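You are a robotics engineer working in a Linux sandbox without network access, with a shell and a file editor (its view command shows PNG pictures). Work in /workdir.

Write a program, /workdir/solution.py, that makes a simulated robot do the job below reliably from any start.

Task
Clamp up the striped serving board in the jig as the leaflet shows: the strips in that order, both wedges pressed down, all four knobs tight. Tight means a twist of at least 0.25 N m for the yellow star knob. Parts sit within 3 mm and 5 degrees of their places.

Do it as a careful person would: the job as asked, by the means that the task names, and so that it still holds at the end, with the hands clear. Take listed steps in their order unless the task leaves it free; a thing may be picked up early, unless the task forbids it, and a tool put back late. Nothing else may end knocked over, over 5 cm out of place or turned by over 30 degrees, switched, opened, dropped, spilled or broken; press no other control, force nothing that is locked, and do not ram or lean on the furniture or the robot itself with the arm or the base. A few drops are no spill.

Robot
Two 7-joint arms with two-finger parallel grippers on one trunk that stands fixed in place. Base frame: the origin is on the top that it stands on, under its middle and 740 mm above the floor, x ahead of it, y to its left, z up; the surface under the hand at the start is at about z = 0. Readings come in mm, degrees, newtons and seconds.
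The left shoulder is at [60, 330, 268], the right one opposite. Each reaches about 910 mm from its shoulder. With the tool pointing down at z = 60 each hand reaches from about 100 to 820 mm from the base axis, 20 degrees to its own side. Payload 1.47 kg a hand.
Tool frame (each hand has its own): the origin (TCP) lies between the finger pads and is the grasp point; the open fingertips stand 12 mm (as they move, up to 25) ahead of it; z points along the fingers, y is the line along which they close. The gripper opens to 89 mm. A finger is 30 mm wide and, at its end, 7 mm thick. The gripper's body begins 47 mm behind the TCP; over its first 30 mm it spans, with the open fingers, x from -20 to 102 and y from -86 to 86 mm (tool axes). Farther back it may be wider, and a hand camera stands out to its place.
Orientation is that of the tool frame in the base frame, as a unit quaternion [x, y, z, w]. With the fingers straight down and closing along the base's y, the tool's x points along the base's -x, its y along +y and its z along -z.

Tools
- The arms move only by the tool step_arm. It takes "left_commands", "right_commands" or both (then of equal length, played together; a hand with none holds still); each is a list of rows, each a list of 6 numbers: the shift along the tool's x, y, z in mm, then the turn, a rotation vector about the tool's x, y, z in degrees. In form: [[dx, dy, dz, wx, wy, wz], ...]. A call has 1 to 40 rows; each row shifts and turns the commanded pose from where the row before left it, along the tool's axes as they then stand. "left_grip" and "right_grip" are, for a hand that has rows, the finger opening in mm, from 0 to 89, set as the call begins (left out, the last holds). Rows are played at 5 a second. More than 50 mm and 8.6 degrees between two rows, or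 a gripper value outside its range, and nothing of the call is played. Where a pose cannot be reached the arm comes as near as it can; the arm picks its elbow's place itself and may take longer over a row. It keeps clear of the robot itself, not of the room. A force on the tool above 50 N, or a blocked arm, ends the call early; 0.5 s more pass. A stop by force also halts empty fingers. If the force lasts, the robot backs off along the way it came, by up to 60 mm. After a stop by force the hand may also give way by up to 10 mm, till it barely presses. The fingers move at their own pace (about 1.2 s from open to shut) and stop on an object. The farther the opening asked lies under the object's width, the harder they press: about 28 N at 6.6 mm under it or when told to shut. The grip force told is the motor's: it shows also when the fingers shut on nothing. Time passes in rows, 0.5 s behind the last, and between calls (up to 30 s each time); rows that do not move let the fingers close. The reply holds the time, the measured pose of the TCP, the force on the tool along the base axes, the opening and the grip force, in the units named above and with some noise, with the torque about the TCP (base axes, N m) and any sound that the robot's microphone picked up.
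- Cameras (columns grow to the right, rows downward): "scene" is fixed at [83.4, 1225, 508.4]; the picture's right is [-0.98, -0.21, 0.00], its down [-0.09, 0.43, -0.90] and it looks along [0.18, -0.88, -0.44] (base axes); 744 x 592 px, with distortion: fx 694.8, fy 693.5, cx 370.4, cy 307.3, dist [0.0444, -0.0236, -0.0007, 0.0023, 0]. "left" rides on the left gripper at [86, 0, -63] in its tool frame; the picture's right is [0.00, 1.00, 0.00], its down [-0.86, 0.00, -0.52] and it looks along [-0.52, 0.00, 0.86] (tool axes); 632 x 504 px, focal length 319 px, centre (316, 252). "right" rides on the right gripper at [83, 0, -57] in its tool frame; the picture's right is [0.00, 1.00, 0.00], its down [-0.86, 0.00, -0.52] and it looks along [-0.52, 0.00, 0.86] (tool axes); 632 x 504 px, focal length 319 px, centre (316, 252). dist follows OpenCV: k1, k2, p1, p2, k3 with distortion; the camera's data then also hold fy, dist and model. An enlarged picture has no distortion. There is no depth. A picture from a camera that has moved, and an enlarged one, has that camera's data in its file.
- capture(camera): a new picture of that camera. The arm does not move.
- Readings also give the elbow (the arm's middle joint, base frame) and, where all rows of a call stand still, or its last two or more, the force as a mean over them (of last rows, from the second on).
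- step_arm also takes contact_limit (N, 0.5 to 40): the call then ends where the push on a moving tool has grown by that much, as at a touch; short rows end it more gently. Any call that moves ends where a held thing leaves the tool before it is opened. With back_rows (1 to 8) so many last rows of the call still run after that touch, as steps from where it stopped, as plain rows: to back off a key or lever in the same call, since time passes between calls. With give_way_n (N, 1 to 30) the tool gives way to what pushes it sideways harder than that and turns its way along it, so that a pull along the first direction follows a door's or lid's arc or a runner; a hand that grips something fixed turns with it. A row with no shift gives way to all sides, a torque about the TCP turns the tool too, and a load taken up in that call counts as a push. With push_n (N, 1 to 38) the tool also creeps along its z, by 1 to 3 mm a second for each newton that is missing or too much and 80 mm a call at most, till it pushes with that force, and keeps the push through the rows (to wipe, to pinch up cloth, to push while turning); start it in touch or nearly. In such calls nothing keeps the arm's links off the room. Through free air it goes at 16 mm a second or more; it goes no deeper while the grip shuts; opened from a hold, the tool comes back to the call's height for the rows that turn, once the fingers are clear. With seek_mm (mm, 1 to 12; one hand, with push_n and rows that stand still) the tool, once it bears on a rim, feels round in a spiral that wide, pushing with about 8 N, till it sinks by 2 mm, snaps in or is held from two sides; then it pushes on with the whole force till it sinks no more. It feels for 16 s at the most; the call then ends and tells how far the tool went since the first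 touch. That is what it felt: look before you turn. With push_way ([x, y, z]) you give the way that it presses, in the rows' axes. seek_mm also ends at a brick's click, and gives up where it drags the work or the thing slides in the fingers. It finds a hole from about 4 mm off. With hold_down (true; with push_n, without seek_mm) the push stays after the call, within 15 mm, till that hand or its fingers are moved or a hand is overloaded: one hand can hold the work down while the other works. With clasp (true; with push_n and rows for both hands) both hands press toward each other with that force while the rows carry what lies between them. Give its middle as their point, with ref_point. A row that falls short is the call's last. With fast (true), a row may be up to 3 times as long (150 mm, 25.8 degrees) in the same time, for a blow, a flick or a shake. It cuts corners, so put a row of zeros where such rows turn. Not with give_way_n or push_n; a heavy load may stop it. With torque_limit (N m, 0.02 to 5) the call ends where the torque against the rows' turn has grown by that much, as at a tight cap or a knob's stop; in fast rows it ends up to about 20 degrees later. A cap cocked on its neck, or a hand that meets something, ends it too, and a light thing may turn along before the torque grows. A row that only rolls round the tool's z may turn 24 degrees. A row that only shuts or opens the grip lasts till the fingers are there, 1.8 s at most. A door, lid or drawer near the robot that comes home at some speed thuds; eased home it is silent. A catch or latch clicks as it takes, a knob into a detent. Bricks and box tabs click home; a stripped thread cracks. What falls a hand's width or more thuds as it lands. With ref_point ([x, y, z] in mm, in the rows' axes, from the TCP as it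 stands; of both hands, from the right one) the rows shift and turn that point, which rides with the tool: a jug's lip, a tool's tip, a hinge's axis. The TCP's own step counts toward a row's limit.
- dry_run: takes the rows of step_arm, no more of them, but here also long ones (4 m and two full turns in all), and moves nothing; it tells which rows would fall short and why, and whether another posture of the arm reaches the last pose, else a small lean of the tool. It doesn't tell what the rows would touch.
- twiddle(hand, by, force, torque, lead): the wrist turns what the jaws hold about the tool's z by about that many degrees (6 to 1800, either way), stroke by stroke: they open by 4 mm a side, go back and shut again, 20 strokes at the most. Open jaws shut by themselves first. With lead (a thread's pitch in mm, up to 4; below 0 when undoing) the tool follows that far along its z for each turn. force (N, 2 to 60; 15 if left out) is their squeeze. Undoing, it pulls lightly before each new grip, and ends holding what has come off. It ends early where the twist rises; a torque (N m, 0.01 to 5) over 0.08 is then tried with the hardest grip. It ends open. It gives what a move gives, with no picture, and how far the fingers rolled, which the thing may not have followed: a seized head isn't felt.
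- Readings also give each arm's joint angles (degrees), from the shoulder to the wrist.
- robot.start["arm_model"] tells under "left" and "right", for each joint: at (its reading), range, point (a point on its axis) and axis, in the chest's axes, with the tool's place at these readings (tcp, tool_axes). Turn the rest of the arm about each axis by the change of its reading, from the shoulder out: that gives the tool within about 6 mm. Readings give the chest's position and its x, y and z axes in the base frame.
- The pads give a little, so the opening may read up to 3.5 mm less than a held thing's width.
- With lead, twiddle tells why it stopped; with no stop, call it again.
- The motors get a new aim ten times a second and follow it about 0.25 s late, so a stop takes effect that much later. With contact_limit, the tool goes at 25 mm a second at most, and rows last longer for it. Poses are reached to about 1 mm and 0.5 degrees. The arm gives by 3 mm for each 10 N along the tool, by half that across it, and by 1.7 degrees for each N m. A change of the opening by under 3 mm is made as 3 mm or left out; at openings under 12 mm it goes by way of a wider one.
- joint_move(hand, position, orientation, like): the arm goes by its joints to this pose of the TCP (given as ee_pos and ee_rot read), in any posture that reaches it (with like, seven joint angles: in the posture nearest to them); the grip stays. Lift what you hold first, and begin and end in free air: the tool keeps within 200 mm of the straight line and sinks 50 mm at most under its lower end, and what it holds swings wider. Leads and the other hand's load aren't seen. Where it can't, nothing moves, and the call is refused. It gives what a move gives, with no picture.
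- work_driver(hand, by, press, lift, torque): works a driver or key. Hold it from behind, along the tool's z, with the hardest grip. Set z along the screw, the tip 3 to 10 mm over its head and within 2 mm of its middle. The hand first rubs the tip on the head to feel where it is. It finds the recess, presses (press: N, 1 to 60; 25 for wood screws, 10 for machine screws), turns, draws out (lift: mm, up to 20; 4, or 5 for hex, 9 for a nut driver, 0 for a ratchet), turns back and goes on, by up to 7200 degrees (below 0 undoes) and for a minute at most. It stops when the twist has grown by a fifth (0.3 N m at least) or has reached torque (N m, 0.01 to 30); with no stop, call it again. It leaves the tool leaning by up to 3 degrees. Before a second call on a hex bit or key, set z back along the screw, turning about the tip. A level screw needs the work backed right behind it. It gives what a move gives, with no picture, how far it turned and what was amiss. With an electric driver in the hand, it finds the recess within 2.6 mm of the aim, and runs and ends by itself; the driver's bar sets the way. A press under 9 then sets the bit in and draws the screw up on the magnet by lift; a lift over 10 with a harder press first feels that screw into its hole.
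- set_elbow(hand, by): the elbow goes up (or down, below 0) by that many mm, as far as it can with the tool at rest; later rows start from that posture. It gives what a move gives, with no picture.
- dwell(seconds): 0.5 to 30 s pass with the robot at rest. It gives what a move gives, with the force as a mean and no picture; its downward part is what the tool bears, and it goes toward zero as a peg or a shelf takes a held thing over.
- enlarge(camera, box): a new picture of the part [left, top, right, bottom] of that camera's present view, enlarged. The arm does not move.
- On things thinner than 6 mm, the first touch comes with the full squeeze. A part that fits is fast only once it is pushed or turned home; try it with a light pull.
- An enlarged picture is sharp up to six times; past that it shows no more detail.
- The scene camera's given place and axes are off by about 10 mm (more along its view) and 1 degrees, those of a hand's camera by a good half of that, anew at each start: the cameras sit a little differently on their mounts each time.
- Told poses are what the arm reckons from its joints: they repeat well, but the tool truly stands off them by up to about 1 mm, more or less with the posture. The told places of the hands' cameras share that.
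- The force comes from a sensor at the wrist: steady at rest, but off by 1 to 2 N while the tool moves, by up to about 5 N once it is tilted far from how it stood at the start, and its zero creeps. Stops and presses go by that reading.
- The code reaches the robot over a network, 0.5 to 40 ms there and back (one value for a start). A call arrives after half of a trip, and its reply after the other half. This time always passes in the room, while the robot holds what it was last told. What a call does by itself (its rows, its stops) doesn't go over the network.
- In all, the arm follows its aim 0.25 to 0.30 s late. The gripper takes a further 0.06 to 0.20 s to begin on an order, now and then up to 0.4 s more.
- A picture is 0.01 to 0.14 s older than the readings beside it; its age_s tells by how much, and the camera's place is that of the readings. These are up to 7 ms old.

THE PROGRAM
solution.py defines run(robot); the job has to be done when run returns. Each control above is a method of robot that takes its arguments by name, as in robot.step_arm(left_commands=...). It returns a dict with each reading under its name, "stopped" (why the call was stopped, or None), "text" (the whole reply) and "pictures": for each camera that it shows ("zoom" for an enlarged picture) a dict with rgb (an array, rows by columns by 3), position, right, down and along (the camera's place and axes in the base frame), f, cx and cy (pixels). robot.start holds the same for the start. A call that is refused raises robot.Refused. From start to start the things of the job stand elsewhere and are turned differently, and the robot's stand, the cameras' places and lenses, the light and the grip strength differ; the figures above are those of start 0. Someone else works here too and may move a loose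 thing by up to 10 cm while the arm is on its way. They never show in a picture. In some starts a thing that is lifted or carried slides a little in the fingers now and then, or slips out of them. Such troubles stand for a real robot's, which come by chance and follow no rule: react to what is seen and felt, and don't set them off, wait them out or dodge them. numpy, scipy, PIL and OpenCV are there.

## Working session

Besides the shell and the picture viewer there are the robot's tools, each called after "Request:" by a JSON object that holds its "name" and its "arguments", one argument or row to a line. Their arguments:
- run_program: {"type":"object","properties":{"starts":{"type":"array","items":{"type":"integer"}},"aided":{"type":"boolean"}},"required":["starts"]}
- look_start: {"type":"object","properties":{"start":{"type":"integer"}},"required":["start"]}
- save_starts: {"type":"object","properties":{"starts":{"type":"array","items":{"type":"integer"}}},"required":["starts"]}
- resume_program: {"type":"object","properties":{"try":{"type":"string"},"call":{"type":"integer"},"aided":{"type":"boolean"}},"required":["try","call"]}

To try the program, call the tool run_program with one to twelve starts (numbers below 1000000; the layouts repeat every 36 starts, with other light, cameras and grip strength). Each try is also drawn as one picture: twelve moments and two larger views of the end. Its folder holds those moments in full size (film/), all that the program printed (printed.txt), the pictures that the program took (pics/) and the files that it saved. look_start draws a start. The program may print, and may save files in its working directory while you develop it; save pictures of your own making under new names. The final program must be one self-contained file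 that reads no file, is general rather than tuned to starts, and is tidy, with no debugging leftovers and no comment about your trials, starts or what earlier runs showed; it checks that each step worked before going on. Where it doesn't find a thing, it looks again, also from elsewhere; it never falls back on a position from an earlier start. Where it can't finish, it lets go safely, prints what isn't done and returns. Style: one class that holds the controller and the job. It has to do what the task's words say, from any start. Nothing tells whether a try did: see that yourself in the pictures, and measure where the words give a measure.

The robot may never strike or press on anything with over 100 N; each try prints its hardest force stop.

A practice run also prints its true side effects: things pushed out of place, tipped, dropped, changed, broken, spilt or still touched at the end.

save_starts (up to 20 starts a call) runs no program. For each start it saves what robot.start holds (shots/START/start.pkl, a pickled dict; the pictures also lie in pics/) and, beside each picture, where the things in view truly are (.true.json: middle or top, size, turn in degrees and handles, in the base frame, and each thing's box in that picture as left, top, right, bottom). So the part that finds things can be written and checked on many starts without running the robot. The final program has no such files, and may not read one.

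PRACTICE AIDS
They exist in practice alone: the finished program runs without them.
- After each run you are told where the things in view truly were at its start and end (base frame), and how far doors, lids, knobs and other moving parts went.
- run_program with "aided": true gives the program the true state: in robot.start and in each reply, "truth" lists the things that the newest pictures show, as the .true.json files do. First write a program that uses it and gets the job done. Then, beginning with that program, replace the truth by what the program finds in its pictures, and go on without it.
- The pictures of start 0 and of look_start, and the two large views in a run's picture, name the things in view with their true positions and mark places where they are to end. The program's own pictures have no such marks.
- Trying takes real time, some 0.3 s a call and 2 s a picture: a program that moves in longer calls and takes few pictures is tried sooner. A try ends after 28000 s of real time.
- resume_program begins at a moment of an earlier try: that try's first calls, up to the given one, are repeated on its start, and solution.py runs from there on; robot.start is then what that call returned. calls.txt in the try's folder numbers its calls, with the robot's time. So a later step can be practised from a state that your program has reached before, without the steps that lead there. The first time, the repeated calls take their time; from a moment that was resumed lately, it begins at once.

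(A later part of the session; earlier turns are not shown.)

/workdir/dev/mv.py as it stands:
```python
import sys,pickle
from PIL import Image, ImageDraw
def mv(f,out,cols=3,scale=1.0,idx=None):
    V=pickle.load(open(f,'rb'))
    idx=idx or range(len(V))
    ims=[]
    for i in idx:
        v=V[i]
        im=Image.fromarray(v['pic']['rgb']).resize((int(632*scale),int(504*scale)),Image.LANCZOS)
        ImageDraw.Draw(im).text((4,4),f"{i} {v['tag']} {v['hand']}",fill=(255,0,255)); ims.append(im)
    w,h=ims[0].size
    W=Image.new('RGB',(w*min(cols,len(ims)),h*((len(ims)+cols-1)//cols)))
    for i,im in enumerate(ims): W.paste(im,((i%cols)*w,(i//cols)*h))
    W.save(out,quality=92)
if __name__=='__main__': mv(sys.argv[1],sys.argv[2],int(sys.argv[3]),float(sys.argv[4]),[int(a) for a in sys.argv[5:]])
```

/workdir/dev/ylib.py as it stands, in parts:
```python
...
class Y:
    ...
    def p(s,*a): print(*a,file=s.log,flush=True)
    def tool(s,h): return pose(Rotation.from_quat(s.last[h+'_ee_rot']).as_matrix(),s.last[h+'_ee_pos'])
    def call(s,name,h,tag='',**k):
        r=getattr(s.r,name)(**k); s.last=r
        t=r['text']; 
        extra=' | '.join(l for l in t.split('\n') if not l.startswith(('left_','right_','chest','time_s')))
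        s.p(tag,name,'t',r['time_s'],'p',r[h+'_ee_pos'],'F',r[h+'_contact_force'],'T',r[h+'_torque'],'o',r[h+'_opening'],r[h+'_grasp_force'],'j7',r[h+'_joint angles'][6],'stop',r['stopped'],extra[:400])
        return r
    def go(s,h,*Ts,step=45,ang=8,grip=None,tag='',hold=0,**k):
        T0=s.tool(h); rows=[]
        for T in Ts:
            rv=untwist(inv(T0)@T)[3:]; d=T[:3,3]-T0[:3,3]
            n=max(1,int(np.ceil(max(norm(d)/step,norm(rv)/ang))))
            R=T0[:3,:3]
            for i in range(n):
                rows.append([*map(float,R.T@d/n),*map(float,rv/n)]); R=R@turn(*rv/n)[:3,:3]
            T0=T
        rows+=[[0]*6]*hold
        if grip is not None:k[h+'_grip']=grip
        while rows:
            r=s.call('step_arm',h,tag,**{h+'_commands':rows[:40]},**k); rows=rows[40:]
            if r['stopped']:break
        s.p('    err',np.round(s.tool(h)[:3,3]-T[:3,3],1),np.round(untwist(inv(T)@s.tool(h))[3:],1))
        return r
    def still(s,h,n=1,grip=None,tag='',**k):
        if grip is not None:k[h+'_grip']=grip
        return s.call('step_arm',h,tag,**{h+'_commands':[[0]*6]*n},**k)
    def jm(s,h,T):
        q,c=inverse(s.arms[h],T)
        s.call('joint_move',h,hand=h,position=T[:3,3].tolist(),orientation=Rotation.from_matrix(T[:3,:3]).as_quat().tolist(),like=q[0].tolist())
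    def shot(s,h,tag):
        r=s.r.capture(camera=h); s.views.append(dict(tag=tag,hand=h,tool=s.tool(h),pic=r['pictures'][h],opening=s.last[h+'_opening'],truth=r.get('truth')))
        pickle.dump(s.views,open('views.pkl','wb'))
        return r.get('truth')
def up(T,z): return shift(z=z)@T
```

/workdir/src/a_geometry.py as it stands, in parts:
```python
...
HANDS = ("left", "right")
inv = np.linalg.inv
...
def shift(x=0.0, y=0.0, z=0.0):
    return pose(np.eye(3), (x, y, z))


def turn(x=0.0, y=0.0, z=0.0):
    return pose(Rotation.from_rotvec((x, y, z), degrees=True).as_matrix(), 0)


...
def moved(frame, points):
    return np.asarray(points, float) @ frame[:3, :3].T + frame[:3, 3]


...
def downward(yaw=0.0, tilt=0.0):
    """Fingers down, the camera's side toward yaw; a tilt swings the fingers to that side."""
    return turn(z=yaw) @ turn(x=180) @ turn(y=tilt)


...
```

View /tmp/m.jpg

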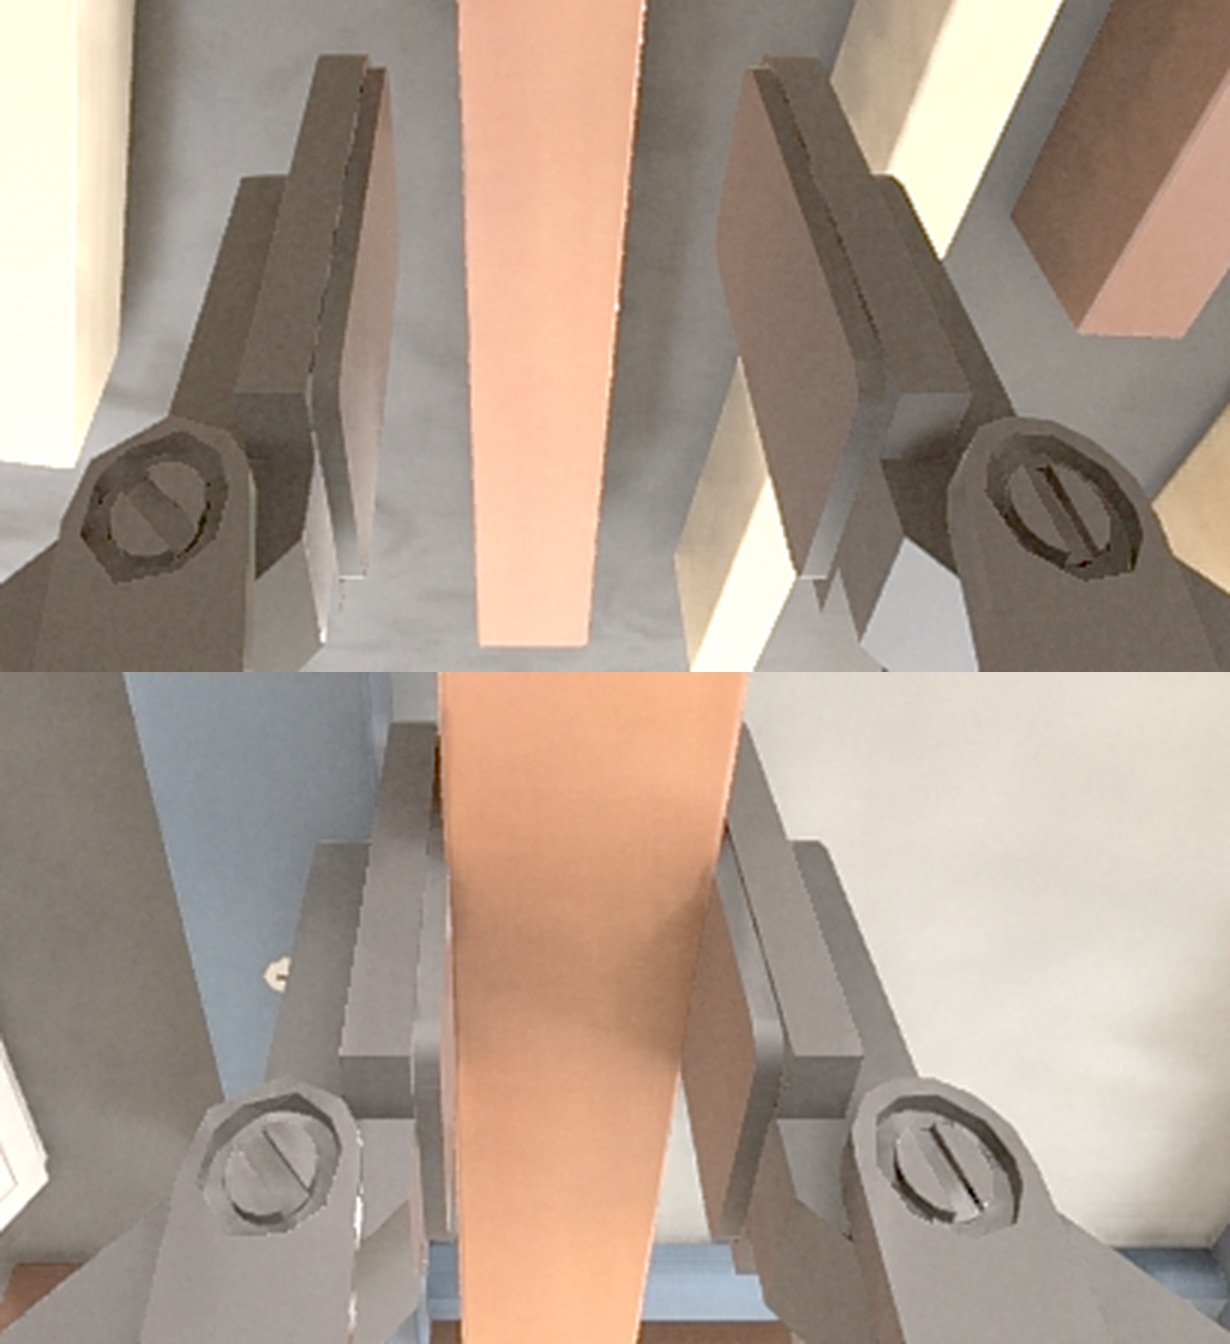

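```bash
cd /workdir
sed -i "s/extra=' | '.join(l for l in t.split('\\\\n') if not l.startswith(('left_','right_','chest','time_s')))/extra=' | '.join(l for l in t.split('\\\\n') if not l.startswith(('left_','right_','chest','time_s','left joints','right joints','stopped','stops so')))/; s/'stop',r\['stopped'\]/'stop',(r['stopped'] or '')[:90]/" dev/ylib.py
cat src/a_geometry.py src/b_robot.py dev/ylib.py - > solution.py <<'EOF'
def run(robot):
    y=Y(robot); J=shift(387,200,0)@turn(z=-90)
    park={h:shift(293,s*563,400)@downward(s*45) for h,s in zip(HANDS,(1,-1))}
    y.jm('right',park['right'])
    L=[('left',368,503,4,24),('left',357,449,0,14),('left',483,406,0,18),('left',432,579,-9,28),('left',274,700,-20,18),('right',416,10,-1,14),('right',412,-58,-2,24)]
    edge=93; cur='left'
    for i,(h,x,yy,a,w) in enumerate(L):
        if h!=cur: y.jm(cur,park[cur]); cur=h
        P=shift(x,yy,0)@turn(z=a); g=shift(0,0,31)@downward(0)
        y.jm(h,up(P@g,130))
        y.go(h,up(P@g,40),P@g,step=25,grip=w+14,tag='down')
        y.still(h,1,grip=w-8,tag='shut')
        G=J@shift(0,edge-w/2-18,28)@turn(z=0 if h=='left' else 180)
        y.go(h,up(P@g,100),up(G@g,72),up(G@g,30),tag='carry')
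        if i in(0,6): y.shot(h,f'over{i}')
        y.go(h,up(G@g,0.5),step=3,contact_limit=8,tag='set')
        y.still(h,1,grip=w+5,tag='open')
        y.go(h,up(G@g,30),tag='up')
        z,t=(28+28,13.3) if i<6 else (53-6.5+24.3,7.2)
        S=J@shift(0,edge-w-18-t-(5 if i<6 else 7),z)@turn(z=0 if h=='left' else 180)@downward(0)
        y.go(h,shift(0,0,88-z)@S,grip=0,hold=3)
        y.go(h,S,step=5,contact_limit=8,tag='behind')
        E=J@shift(0,edge-w-t+4,z)@turn(z=0 if h=='left' else 180)@downward(0)
        y.go(h,E,step=2,contact_limit=8,tag='push')
        y.p('   pushed to',moved(inv(J),y.tool(h)[:3,3]),'expect',edge-w-t)
        y.go(h,S,up(S,100))
        edge-=w
    h='right'
    P=shift(389,-115,0)@turn(z=5); g=shift(0,0,52)@downward(0)
    y.jm(h,up(P@g,130)); y.go(h,up(P@g,40),P@g,step=25,grip=30)
    y.still(h,1,grip=6,tag='shut')
    G=J@shift(0,edge-10-6,28)@turn(z=180)
    y.go(h,up(P@g,100),up(G@g,72),up(G@g,35),tag='carry'); y.shot(h,'overPB')
    y.go(h,up(G@g,0.5),step=3,contact_limit=8,tag='set')
    y.go(h,J@shift(0,edge-10+3,28.5)@turn(z=180)@g,step=2,contact_limit=8,tag='push')
    y.p('   pushed to',moved(inv(J),y.tool(h)[:3,3]),'expect',edge-10)
    y.still(h,1,grip=34,tag='open'); y.go(h,up(y.tool(h),100),grip=89); y.shot(h,'done')
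    y.jm(h,park[h]); h='left'
    y.jm(h,J@shift(0,-90,170)@downward(-90,15)); y.shot(h,'guide')
    y.jm(h,J@shift(60,-70,130)@downward(0,0)); y.shot(h,'guide2')
    y.jm(h,shift(150,60,120)@downward(-60,0)); y.shot(h,'wedges')
    y.jm(h,shift(150,60,120)@downward(0,0)); y.shot(h,'wedges')
EOF
```

```text
(no output)
```

Request:
{"name": "run_program", "arguments": {
  "starts": [0],
  "aided": true
}}

```text
start 0: the program ran to its end; ended at 197 s after 100 calls; force stops 0; side effects: none; picture: runs/010_start0/film.png
truly, at the start (base frame, mm): clamping jig middle [387.0, 200.0, 40.0], turned -90.0 degrees; cherry strip middle [368.0, 503.0, 13.0], turned 4.0 degrees; narrow maple strip middle [416.0, 10.0, 13.0], turned -1.0 degrees; walnut strip middle [483.0, 406.0, 13.0], turned 0.0 degrees; wide maple strip middle [432.0, 579.0, 13.0], turned -9.0 degrees; walnut strip middle [274.0, 700.0, 13.0], turned -20.0 degrees; narrow maple strip middle [357.0, 449.0, 13.0], turned 0.0 degrees; cherry strip middle [412.0, -58.0, 13.0], turned -2.0 degrees; pressure bar middle [389.0, -115.0, 22.0], turned 5.0 degrees; wedge middle [163.0, 21.0, 7.0], turned 20.0 degrees; oak clamping bar middle [347.0, -175.0, 9.0], turned 89.0 degrees; wedge middle [104.0, -1.0, 7.0], turned -24.0 degrees; oak clamping bar middle [449.0, -289.0, 9.0], turned -112.0 degrees; yellow star knob middle [140.0, 117.0, 11.0], turned 166.0 degrees; yellow star knob middle [212.0, 339.0, 11.0], turned -106.0 degrees; yellow star knob middle [215.0, -39.0, 11.0], turned 39.0 degrees
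truly, at the end (base frame, mm): clamping jig middle [387.0, 200.0, 40.0], turned -90.0 degrees; cherry strip middle [468.0, 201.0, 41.0], turned -90.0 degrees; narrow maple strip middle [371.0, 199.0, 41.0], turned 90.0 degrees; walnut strip middle [433.0, 200.0, 41.0], turned -90.0 degrees; wide maple strip middle [410.0, 201.0, 41.0], turned -90.0 degrees; walnut strip middle [387.0, 201.0, 41.0], turned -90.0 degrees; narrow maple strip middle [449.0, 200.0, 41.0], turned -90.0 degrees; cherry strip middle [352.0, 201.0, 41.0], turned 90.0 degrees; pressure bar middle [330.0, 201.0, 50.0], turned 90.0 degrees; wedge middle [163.0, 21.0, 7.0], turned 20.0 degrees; oak clamping bar middle [347.0, -175.0, 9.0], turned 89.0 degrees; wedge middle [104.0, -1.0, 7.0], turned -24.0 degrees; oak clamping bar middle [449.0, -289.0, 9.0], turned -112.0 degrees; yellow star knob middle [140.0, 117.0, 11.0], turned 166.0 degrees; yellow star knob middle [212.0, 339.0, 11.0], turned -106.0 degrees; yellow star knob middle [87.0, 217.0, 11.0], turned -177.0 degrees
```

```bash
cd /workdir; grep -E -A1 '^(set|push)|pushed' runs/010_start0/log.txt | grep -v '^--' | sed -e 's/step_arm//; s/the force on the tool//' | cut -c1-130 | grep -v '^ step\|^  t'; python dev/mv.py runs/010_start0/views.pkl /tmp/m.jpg 3 1 2 3 4 5 6 7
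```

```text
set  t 17.7 p [450.3, 200.2, 59.3] F [0.2, 0.1, -0.5] T [-0.01, 0.03, 0.01] o 24.0 27.3 j7 -69.5 stop  
    err [ 0.3  0.2 -0.2] [-0.1  0.1  0.1]
push  t 26.7 p [442.9, 199.7, 55.3] F [-0.8, -0.2, 0.7] T [0.0, 0.02, -0.01] o 0.0 21.0 j7 -69.0 stop stopped in row 14 (left hand
    err [-3.8 -0.3 -0.7] [-0.2 -0.   0. ]
   pushed to [ 0.3 55.9 55.3] expect 55.7
set  t 41.8 p [431.6, 200.8, 58.7] F [0.6, 0.1, 0.9] T [0.07, 0.03, -0.04] o 14.0 20.6 j7 -69.6 stop  
    err [ 0.6  0.8 -0.8] [-0.2 -0.  -0.2]
push  t 51.0 p [428.6, 200.3, 55.4] F [-0.6, 0.4, 0.5] T [-0.06, 0.03, 0.0] o 0.0 20.9 j7 -69.1 stop stopped in row 14 (left hand)
    err [-4.1  0.3 -0.6] [ 0.1 -0.1 -0.2]
   pushed to [-0.3 41.6 55.4] expect 41.7
set  t 65.5 p [415.6, 200.1, 59.1] F [-0.1, 0.1, -0.5] T [-0.02, -0.01, 0.01] o 18.0 19.9 j7 -69.4 stop  
    err [ 0.6  0.1 -0.4] [0.2 0.  0. ]
push  t 74.6 p [410.8, 200.4, 56.4] F [-1.4, 0.0, 0.7] T [-0.01, -0.01, -0.01] o 0.0 20.9 j7 -69.3 stop stopped in row 14 (left ha
    err [-3.9  0.4  0.4] [ 0.  -0.2  0.2]
   pushed to [-0.4 23.8 56.4] expect 23.7
set  t 87.5 p [392.0, 199.5, 60.4] F [0.3, -0.9, -0.1] T [-0.05, 0.04, 0.04] o 28.0 27.1 j7 -70.2 stop  
    err [ 0.  -0.5  0.9] [0.1 0.1 0.3]
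push  t 96.7 p [382.7, 201.0, 55.6] F [-1.5, -0.1, 0.9] T [-0.01, -0.01, 0.0] o 0.0 20.5 j7 -70.4 stop stopped in row 14 (left han
    err [-4.   1.  -0.4] [-0.2 -0.   0.1]
   pushed to [-1.  -4.3 55.6] expect -4.300000000000001
set  t 109.4 p [369.7, 200.6, 62.6] F [-1.7, -2.1, 5.9] T [0.09, 0.11, 0.02] o 18.0 21.3 j7 -74.5 stop  
    err [0.7 0.6 3.1] [ 0.2 -0.2  0.2]
push  t 118.4 p [364.6, 200.2, 55.2] F [-1.4, 0.0, 0.5] T [-0.04, -0.01, 0.0] o 0.0 21.5 j7 -73.5 stop stopped in row 15 (left han
    err [-4.1  0.2 -0.8] [-0.3 -0.  -0.3]
   pushed to [ -0.2 -22.4  55.2] expect -22.3
set  t 135.1 p [352.9, 199.2, 58.8] F [0.2, 2.0, 0.2] T [0.27, -0.03, 0.05] o 14.0 19.3 j7 -21.2 stop  
    err [-0.1 -0.8 -0.7] [-0.2  0.5 -0.2]
push  t 143.5 p [351.0, 200.5, 56.0] F [-5.2, -1.2, 1.3] T [0.0, -0.06, 0.01] o 0.0 20.9 j7 -20.8 stop  
    err [-3.7  0.5  0. ] [ 0.3 -0.2 -0.2]
   pushed to [ -0.5 -36.   56. ] expect -36.3
set  t 157.2 p [335.1, 200.6, 60.0] F [-0.3, -0.4, 0.4] T [-0.21, 0.02, -0.03] o 24.0 27.6 j7 -19.0 stop  
    err [1.1 0.6 0.5] [ 0. -0.  0.]
push  t 165.4 p [333.7, 199.9, 70.6] F [-4.9, -1.4, 1.0] T [0.02, 0.06, 0.01] o 0.0 21.2 j7 -19.4 stop  
    err [-3.1 -0.1 -0.2] [ 0.2  0.3 -0.2]
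   pushed to [  0.1 -53.3  70.6] expect -54.2
set  t 178.2 p [324.2, 198.9, 79.9] F [-0.1, -0.3, -0.9] T [0.04, -0.02, 0.01] o 14.0 20.7 j7 -18.9 stop  
    err [ 0.2 -1.1 -0.6] [-0.2 -0.   0. ]
push  t 179.7 p [330.2, 200.6, 80.7] F [-4.1, -1.9, -0.2] T [0.03, 0.07, -0.04] o 14.0 20.2 j7 -19.7 stop  
    err [-2.8  0.6  0.2] [ 0.2 -0.1  0. ]
   pushed to [ -0.6 -56.8  80.7] expect -57
open  t 181.3 p [330.2, 200.7, 80.6] F [-0.1, -0.4, -0.5] T [0.06, -0.01, 0.0] o 34.5 0.1 j7 -19.7 stop  
```

View /tmp/m.jpg

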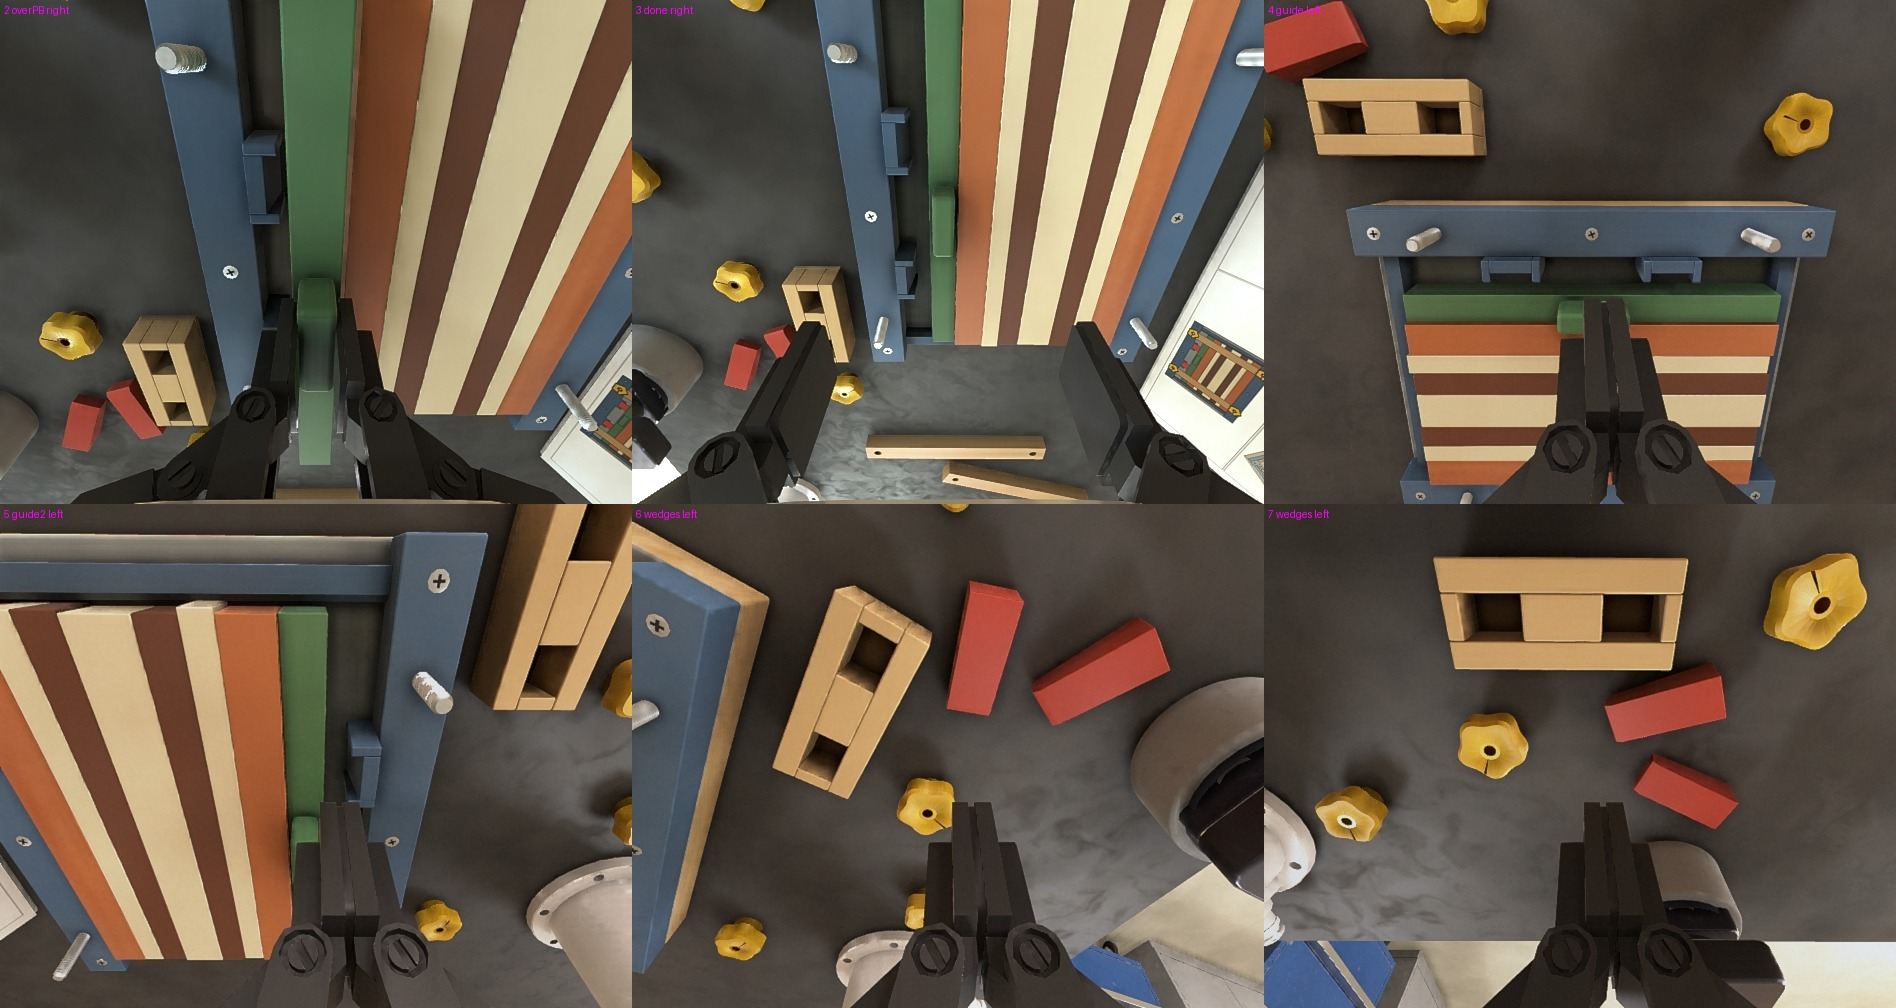

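```bash
cd /workdir; tail -12 runs/010_start0/calls.txt | cut -c1-150
cat src/a_geometry.py src/b_robot.py dev/ylib.py - > solution.py <<'EOF'
def run(robot):
    y=Y(robot); J=shift(387,200,0)@turn(z=-90)
    park={h:shift(293,s*563,400)@downward(s*45) for h,s in zip(HANDS,(1,-1))}
    y.jm('left',park['left'])
    h='right'
    g=shift(0,18.5,28)@downward(90,-32)
    def back(T,d): return T@shift(z=-d)
    def press(h,sx,yaw):
        S=J@shift(sx,-78,96+24.3)@downward(yaw)
        y.go(h,up(S,25),grip=0,hold=4)
        y.go(h,up(S,-10),step=2,contact_limit=5,tag='touch')
        y.still(h,10,push_n=15,tag='press15')
        y.still(h,10,push_n=36,tag='press36')
        y.go(h,up(S,60))
    P=shift(163,21,7.2)@turn(z=20)@turn(x=82)
    y.jm(h,up(back(P@g,40),60)); y.go(h,back(P@g,40),grip=36,hold=3); y.shot(h,'preW')
    y.go(h,P@g,step=5,contact_limit=8,tag='down'); y.still(h,1,grip=14,tag='shut')
    G=J@shift(50,-78.5,66)
    y.go(h,up(P@g,120),tag='lift'); y.shot(h,'liftW')
    y.go(h,up(G@g,70),up(G@g,30),tag='carry'); y.shot(h,'overW')
    y.go(h,up(G@g,0),step=2,contact_limit=6,tag='set'); y.shot(h,'setW')
    y.still(h,1,grip=36,tag='open'); y.go(h,up(y.tool(h),50)); y.shot(h,'leftW')
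    press(h,50,180); y.shot(h,'pressed')
    # second wedge by way of the table
    P=shift(104,-1,7.2)@turn(z=-24)@turn(x=82)
    y.jm(h,up(back(P@g,40),100)); y.go(h,back(P@g,40),grip=36,hold=3)
    y.go(h,P@g,step=5,contact_limit=8,tag='down'); y.still(h,1,grip=14,tag='shut')
    Q=shift(350,-20,7.2)@turn(z=70-0)@turn(x=82); Q=shift(350,-20,7.2)@turn(z=-140)@turn(x=82)
    y.go(h,up(P@g,100)); 
    Q=shift(350,-20,7.2)@turn(z=-90)@turn(x=82)
    y.go(h,up(Q@g,100),up(Q@g,10)); y.go(h,Q@g,step=2,contact_limit=6,tag='set'); y.still(h,1,grip=36); y.go(h,back(Q@g,40),up(Q@g,150))
    y.jm(h,park[h]); h='left'; P=Q
    y.jm(h,up(back(P@g,40),100)); y.go(h,back(P@g,40),grip=36,hold=3)
    y.go(h,P@g,step=5,contact_limit=8,tag='down'); y.still(h,1,grip=14,tag='shut')
    G=J@shift(-50,-78.5,66)
    y.go(h,up(P@g,160),tag='lift'); y.go(h,up(G@g,90),up(G@g,30),tag='carry'); y.shot(h,'overW')
    y.go(h,up(G@g,0),step=2,contact_limit=6,tag='set'); y.shot(h,'setW')
    y.still(h,1,grip=36,tag='open'); y.go(h,up(y.tool(h),50)); y.shot(h,'leftW')
    press(h,-50,90); t=y.shot(h,'pressed'); y.p([x for x in t if x['name']=='wedge'])
    y.jm(h,park[h])
EOF
```

```text
89 181.3 s step_arm
90 182.4 s step_arm
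91 182.5 s capture
92 185.0 s joint_move
93 189.0 s joint_move
94 189.0 s capture
95 191.8 s joint_move
96 191.8 s capture
97 193.8 s joint_move
98 193.8 s capture
99 196.5 s joint_move
100 196.5 s capture
```

Request:
{"name": "resume_program", "arguments": {
  "try": "runs/010_start0",
  "call": 100,
  "aided": true
}}

```text
start 0: the program crashed; ended at 235 s after 22 calls; force stops 0; side effects: none; picture: runs/011_start0/film.png
truly, at the start (base frame, mm): clamping jig middle [387.0, 200.0, 40.0], turned -90.0 degrees; cherry strip middle [368.0, 503.0, 13.0], turned 4.0 degrees; narrow maple strip middle [416.0, 10.0, 13.0], turned -1.0 degrees; walnut strip middle [483.0, 406.0, 13.0], turned 0.0 degrees; wide maple strip middle [432.0, 579.0, 13.0], turned -9.0 degrees; walnut strip middle [274.0, 700.0, 13.0], turned -20.0 degrees; narrow maple strip middle [357.0, 449.0, 13.0], turned 0.0 degrees; cherry strip middle [412.0, -58.0, 13.0], turned -2.0 degrees; pressure bar middle [389.0, -115.0, 22.0], turned 5.0 degrees; wedge middle [163.0, 21.0, 7.0], turned 20.0 degrees; oak clamping bar middle [347.0, -175.0, 9.0], turned 89.0 degrees; wedge middle [104.0, -1.0, 7.0], turned -24.0 degrees; oak clamping bar middle [449.0, -289.0, 9.0], turned -112.0 degrees; yellow star knob middle [140.0, 117.0, 11.0], turned 166.0 degrees; yellow star knob middle [212.0, 339.0, 11.0], turned -106.0 degrees; yellow star knob middle [215.0, -39.0, 11.0], turned 39.0 degrees
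truly, at the end (base frame, mm): clamping jig middle [387.0, 200.0, 40.0], turned -90.0 degrees; cherry strip middle [468.0, 201.0, 41.0], turned -90.0 degrees; narrow maple strip middle [371.0, 199.0, 41.0], turned 90.0 degrees; walnut strip middle [433.0, 200.0, 41.0], turned -90.0 degrees; wide maple strip middle [410.0, 202.0, 41.0], turned -90.0 degrees; walnut strip middle [387.0, 201.0, 41.0], turned -90.0 degrees; narrow maple strip middle [449.0, 200.0, 41.0], turned -90.0 degrees; cherry strip middle [352.0, 201.0, 41.0], turned 90.0 degrees; pressure bar middle [330.0, 201.0, 50.0], turned 90.0 degrees; wedge middle [309.0, 150.0, 58.0], turned -90.0 degrees; oak clamping bar middle [347.0, -175.0, 9.0], turned 89.0 degrees; wedge middle [104.0, -1.0, 7.0], turned -24.0 degrees; oak clamping bar middle [449.0, -289.0, 9.0], turned -112.0 degrees; yellow star knob middle [140.0, 117.0, 11.0], turned 166.0 degrees; yellow star knob middle [212.0, 339.0, 11.0], turned -106.0 degrees; yellow star knob middle [87.0, 217.0, 11.0], turned -177.0 degrees
Traceback (most recent call last):
  File "solution.py", line 257, in run
    y.jm(h,up(back(P@g,40),100)); y.go(h,back(P@g,40),grip=36,hold=3)
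    ~~~~^^^^^^^^^^^^^^^^^^^^^^^^
  File "solution.py", line 226, in jm
    s.call('joint_move',h,hand=h,position=T[:3,3].tolist(),orientation=Rotation.from_matrix(T[:3,:3]).as_quat().tolist(),like=q[0].tolist())
    ~~~~~~^^^^^^^^^^^^^^^^^^^^^^^^^^^^^^^^^^^^^^^^^^^^^^^^^^^^^^^^^^^^^^^^^^^^^^^^^^^^^^^^^^^^^^^^^^^^^^^^^^^^^^^^^^^^^^^^^^^^^^^^^^^^^^^^^^
  File "solution.py", line 200, in call
    r=getattr(s.r,name)(**k); s.last=r
Refused: it found no way there; nothing moved
```

```bash
cd /workdir; sed -e 's/step_arm//; s/the force on the tool//' runs/011_start0/log.txt | cut -c1-260; python dev/mv.py runs/011_start0/views.pkl /tmp/m.jpg 3 0.8
```

```text
 joint_move t 199.7 p [292.7, 564.0, 399.9] F [0.1, 0.4, 0.4] T [-0.05, 0.03, -0.01] o 0.0 21.4 j7 0.4 stop  
 joint_move t 203.1 p [181.7, -31.1, 114.8] F [-0.2, -0.6, -0.2] T [0.08, -0.04, -0.04] o 88.8 0.1 j7 -133.9 stop  
  t 204.6 p [182.7, -31.9, 55.2] F [-0.2, -0.7, -0.4] T [0.1, -0.03, -0.04] o 35.2 0.0 j7 -155.3 stop  
    err [ 0.6 -0.5  0.1] [ 0.2  0.1 -0.3]
down  t 207.0 p [171.1, -2.5, 29.7] F [-0.4, -0.5, -0.3] T [0.08, -0.06, -0.07] o 35.2 0.0 j7 -162.7 stop  
    err [-0.5  0.1  0.3] [-0.   0.1  0. ]
shut  t 208.1 p [171.1, -2.5, 29.7] F [-0.3, -0.7, 0.0] T [0.1, -0.04, -0.05] o 24.0 24.1 j7 -162.7 stop  
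lift  t 209.4 p [172.1, -3.2, 149.3] F [-0.3, -0.5, -0.5] T [0.09, -0.04, -0.05] o 24.0 23.1 j7 -123.2 stop  
    err [ 0.5 -0.6 -0.1] [-0.   0.1  0. ]
carry  t 214.3 p [328.3, 150.8, 124.4] F [0.0, -0.7, -0.9] T [0.07, 0.04, -0.06] o 24.0 23.7 j7 46.0 stop  
    err [1.3 0.8 0.4] [ 0.1 -0.2 -0.1]
set  t 218.1 p [326.7, 149.0, 94.2] F [2.7, -0.5, 0.9] T [0.08, -0.07, -0.04] o 24.0 23.6 j7 44.0 stop  
    err [-0.3 -1.   0.2] [ 0.1  0.1 -0.1]
open  t 220.1 p [325.1, 149.6, 92.3] F [0.3, -0.7, -0.4] T [0.08, 0.07, -0.06] o 36.0 0.0 j7 44.0 stop  
  t 221.0 p [324.8, 149.0, 143.4] F [0.0, -0.9, -0.7] T [0.1, 0.04, -0.08] o 36.0 0.0 j7 46.1 stop  
    err [-0.3 -0.6  1.1] [-0.   0.1 -0. ]
  t 224.8 p [309.1, 150.6, 145.1] F [0.0, -0.5, -0.5] T [0.07, 0.0, 0.0] o 0.0 22.2 j7 -21.6 stop  
    err [ 0.1  0.6 -0.2] [ 0.  -0.2  0.2]
touch  t 229.0 p [309.1, 151.0, 112.7] F [-0.2, -1.2, 2.9] T [0.06, 0.0, 0.0] o 0.0 22.0 j7 -20.7 stop  
    err [0.1 1.  2.4] [-0.2 -0.   0.2]
press15  t 231.5 p [309.2, 151.8, 112.2] F [-2.1, -5.6, 15.0] T [-0.22, 0.07, -0.02] o 0.0 22.2 j7 -20.4 stop  
press36  t 234.1 p [310.0, 154.0, 112.1] F [-6.1, -12.5, 36.4] T [-0.66, 0.19, -0.06] o 0.0 22.2 j7 -19.9 stop  
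  t 235.0 p [308.3, 146.2, 158.5] F [-0.2, -0.4, -1.7] T [0.05, -0.03, -0.01] o 0.0 22.0 j7 -22.7 stop  
    err [ -0.7  -3.8 -21.8] [0.5 0.2 0.1]
```

View /tmp/m.jpg

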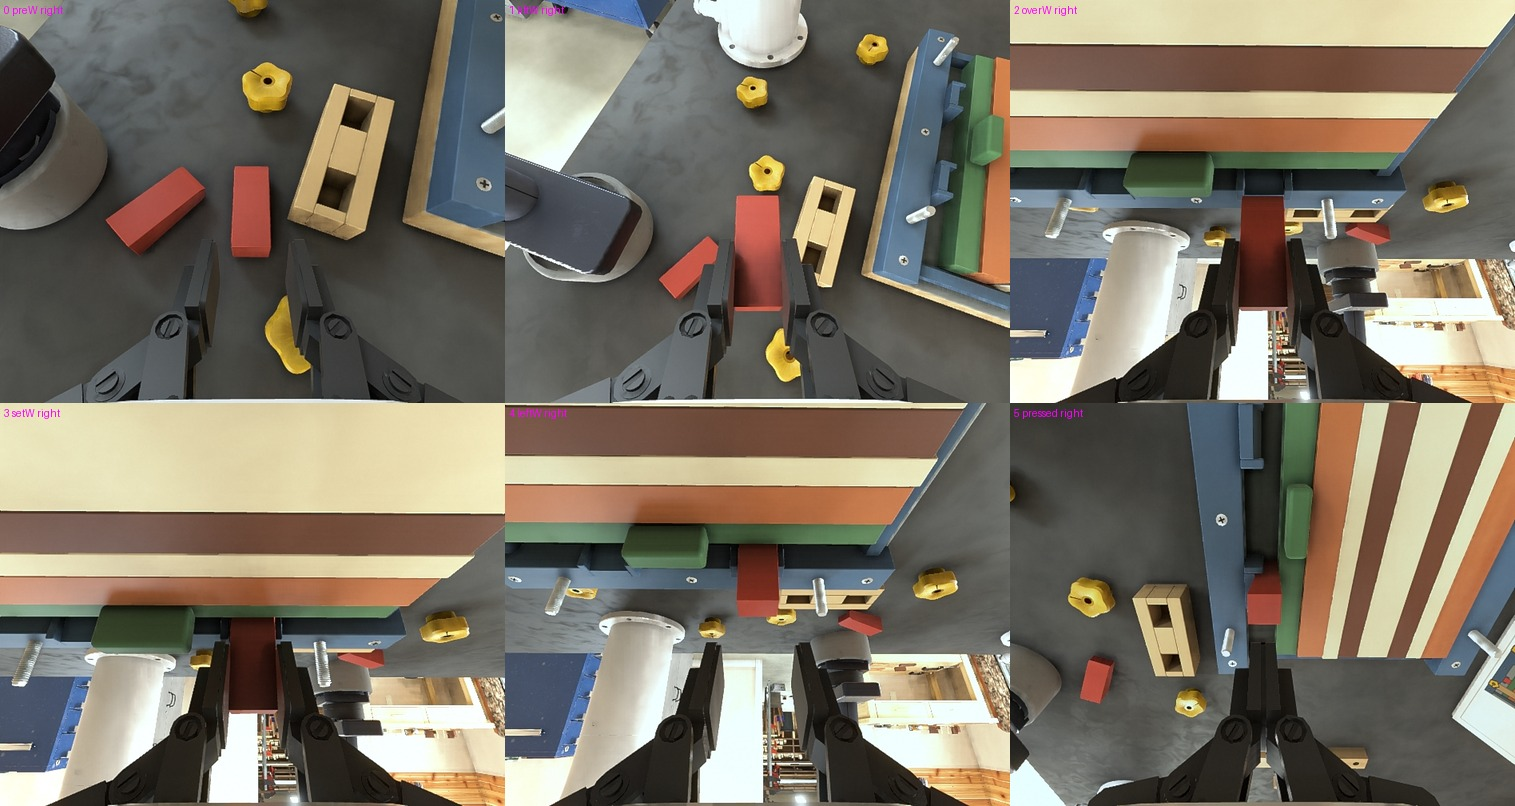

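View /workdir/runs/011_start0/film.png

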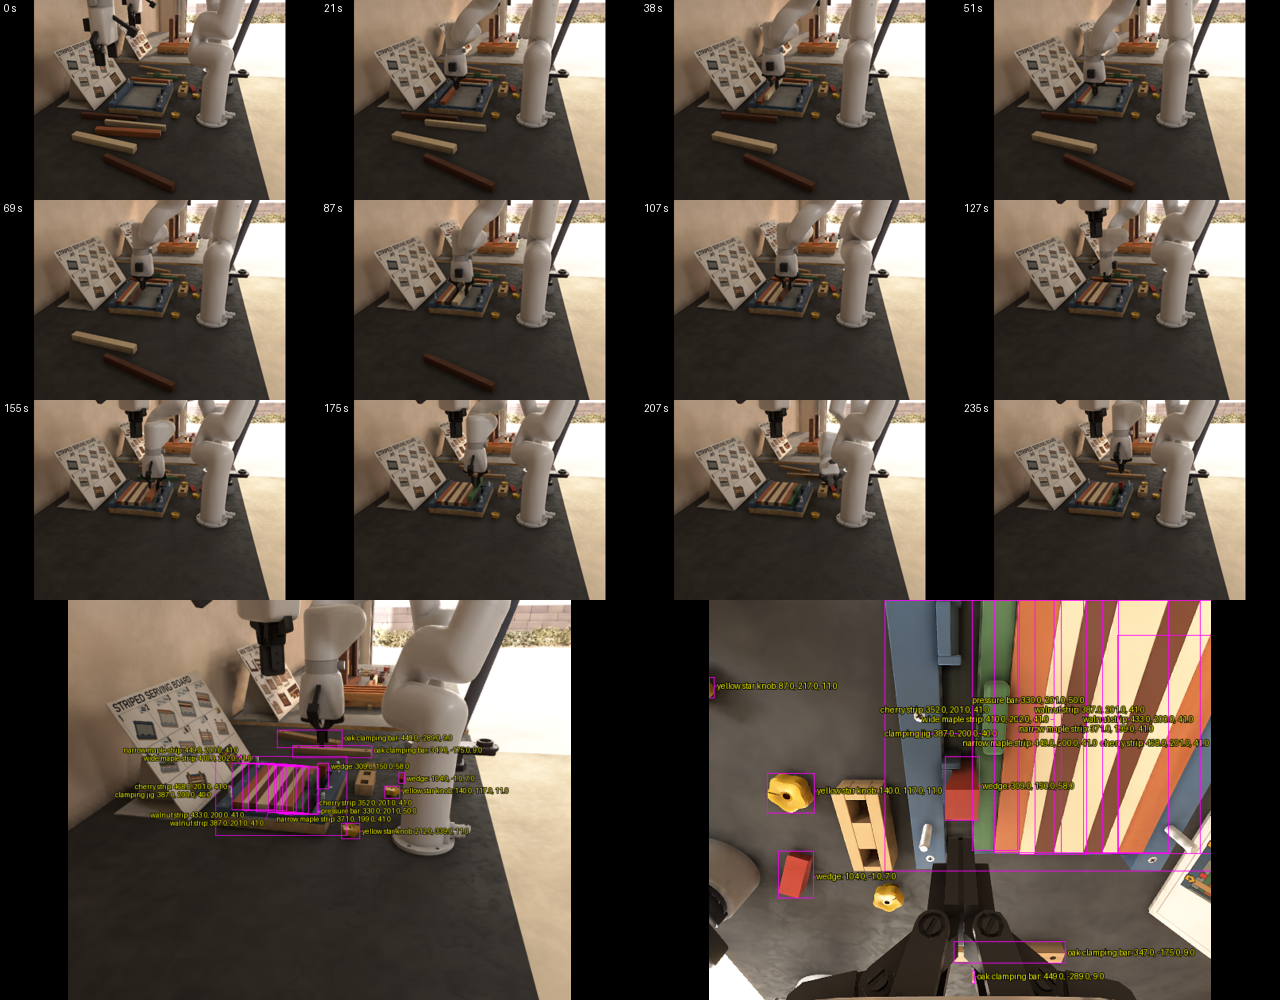

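```bash
cd /workdir; python - <<'EOF'
import pickle
V=pickle.load(open('runs/011_start0/views.pkl','rb'))
for v in V: print(v['tag'],[(t['centre'],t['yaw'],t['tilt']) for t in v['truth'] if t['name']=='wedge'])
EOF
tail -3 runs/011_start0/calls.txt
cat src/a_geometry.py src/b_robot.py dev/ylib.py - > solution.py <<'EOF'
def run(robot):
    y=Y(robot); J=shift(387,200,0)@turn(z=-90)
    park={h:shift(293,s*563,400)@downward(s*45) for h,s in zip(HANDS,(1,-1))}
    h='right'
    P=shift(347,-175,0)@turn(z=-1); g=shift(45,0,28)@downward(0)
    y.jm(h,up(P@g,130)); y.go(h,up(P@g,40),P@g,step=25,grip=42); y.still(h,1,grip=20,tag='shut')
    G=J@shift(96,0,53)@turn(z=90)
    y.go(h,up(P@g,110),up(G@g,57),up(G@g,32),tag='carry'); y.shot(h,'overO')
    y.go(h,up(G@g,0),step=2,contact_limit=6,tag='set'); y.still(h,1,grip=38,tag='open'); y.go(h,up(G@g,70)); y.shot(h,'leftO')
    for (x,yy,a),sy in (((215,-39,39),-108),((140,117,166),108)):
        P=shift(x,yy,0)@turn(z=a if a<90 else a-144); g=shift(0,0,9+23.5)@downward(0)
        y.jm(h,up(P@g,130)); y.go(h,up(P@g,40),grip=50,hold=3); y.shot(h,'preK'); y.go(h,P@g,step=5,contact_limit=8); y.still(h,1,grip=26,tag='shut')
        G=J@shift(96,sy,79)@turn(z=90+30)
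        y.go(h,up(P@g,115)); y.shot(h,'liftK'); y.go(h,up(G@g,36),up(G@g,6),tag='carry'); y.shot(h,'overK')
        y.go(h,up(G@g,-6),step=1,contact_limit=4,tag='set'); t=y.shot(h,'setK')
        y.p([(x['centre'],x['yaw'],x['tilt']) for x in t if 'knob' in x['name']])
        if sy<0:
            for k in range(3):
                y.call('twiddle',h,'twiddle',hand=h,by=900,lead=1.25,torque=0.35,force=20); t=y.shot(h,'tw')
                y.p([(x['centre'],x['yaw'],x['tilt']) for x in t if 'knob' in x['name']])
        else:
            for k in range(2):
                y.call('step_arm',h,'roll',right_commands=[[0,0,0,0,0,20]]*4,push_n=4,torque_limit=0.3); t=y.shot(h,'tw')
                y.p([(x['centre'],x['yaw'],x['tilt']) for x in t if 'knob' in x['name']])
            y.still(h,1,grip=50)
        y.go(h,up(y.tool(h),60))
EOF
```

```text
preW [([163.0, 21.0, 7.0], 20.0, 82), ([104.0, -1.0, 7.0], -24.0, 82)]
liftW [([164.0, 20.0, 127.0], 20.0, 82), ([104.0, -1.0, 7.0], -24.0, 82)]
overW [([309.0, 151.0, 97.0], -90.0, 0), ([104.0, -1.0, 7.0], -24.0, 82)]
setW [([308.0, 149.0, 67.0], -90.0, 0), ([104.0, -1.0, 7.0], -24.0, 82)]
leftW [([309.0, 149.0, 60.0], -90.0, 0), ([104.0, -1.0, 7.0], -24.0, 82)]
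pressed [([309.0, 150.0, 58.0], -90.0, 0), ([104.0, -1.0, 7.0], -24.0, 82)]
119 234.1 s step_arm
120 235.0 s step_arm
121 235.0 s capture
```

Request:
{"name": "resume_program", "arguments": {
  "try": "runs/011_start0",
  "call": 121,
  "aided": true
}}

```text
start 0: the program ran to its end; ended at 486 s after 44 calls; force stops 0; side effects: none; picture: runs/012_start0/film.png
truly, at the start (base frame, mm): clamping jig middle [387.0, 200.0, 40.0], turned -90.0 degrees; cherry strip middle [368.0, 503.0, 13.0], turned 4.0 degrees; narrow maple strip middle [416.0, 10.0, 13.0], turned -1.0 degrees; walnut strip middle [483.0, 406.0, 13.0], turned 0.0 degrees; wide maple strip middle [432.0, 579.0, 13.0], turned -9.0 degrees; walnut strip middle [274.0, 700.0, 13.0], turned -20.0 degrees; narrow maple strip middle [357.0, 449.0, 13.0], turned 0.0 degrees; cherry strip middle [412.0, -58.0, 13.0], turned -2.0 degrees; pressure bar middle [389.0, -115.0, 22.0], turned 5.0 degrees; wedge middle [163.0, 21.0, 7.0], turned 20.0 degrees; oak clamping bar middle [347.0, -175.0, 9.0], turned 89.0 degrees; wedge middle [104.0, -1.0, 7.0], turned -24.0 degrees; oak clamping bar middle [449.0, -289.0, 9.0], turned -112.0 degrees; yellow star knob middle [140.0, 117.0, 11.0], turned 166.0 degrees; yellow star knob middle [212.0, 339.0, 11.0], turned -106.0 degrees; yellow star knob middle [215.0, -39.0, 11.0], turned 39.0 degrees
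truly, at the end (base frame, mm): clamping jig middle [387.0, 200.0, 40.0], turned -90.0 degrees; cherry strip middle [468.0, 201.0, 41.0], turned -90.0 degrees; narrow maple strip middle [371.0, 199.0, 41.0], turned 90.0 degrees; walnut strip middle [433.0, 200.0, 41.0], turned -90.0 degrees; wide maple strip middle [410.0, 202.0, 41.0], turned -90.0 degrees; walnut strip middle [387.0, 201.0, 41.0], turned -90.0 degrees; narrow maple strip middle [449.0, 200.0, 41.0], turned -90.0 degrees; cherry strip middle [352.0, 201.0, 40.0], turned 90.0 degrees; pressure bar middle [330.0, 201.0, 50.0], turned 90.0 degrees; wedge middle [309.0, 151.0, 59.0], turned -90.0 degrees; oak clamping bar middle [387.0, 104.0, 63.0], turned 90.0 degrees; wedge middle [104.0, -1.0, 7.0], turned -24.0 degrees; oak clamping bar middle [449.0, -289.0, 9.0], turned -112.0 degrees; yellow star knob middle [495.0, 103.0, 89.0], turned 14.0 degrees; yellow star knob middle [212.0, 339.0, 11.0], turned -106.0 degrees; yellow star knob middle [87.0, 217.0, 11.0], turned -177.0 degrees
```

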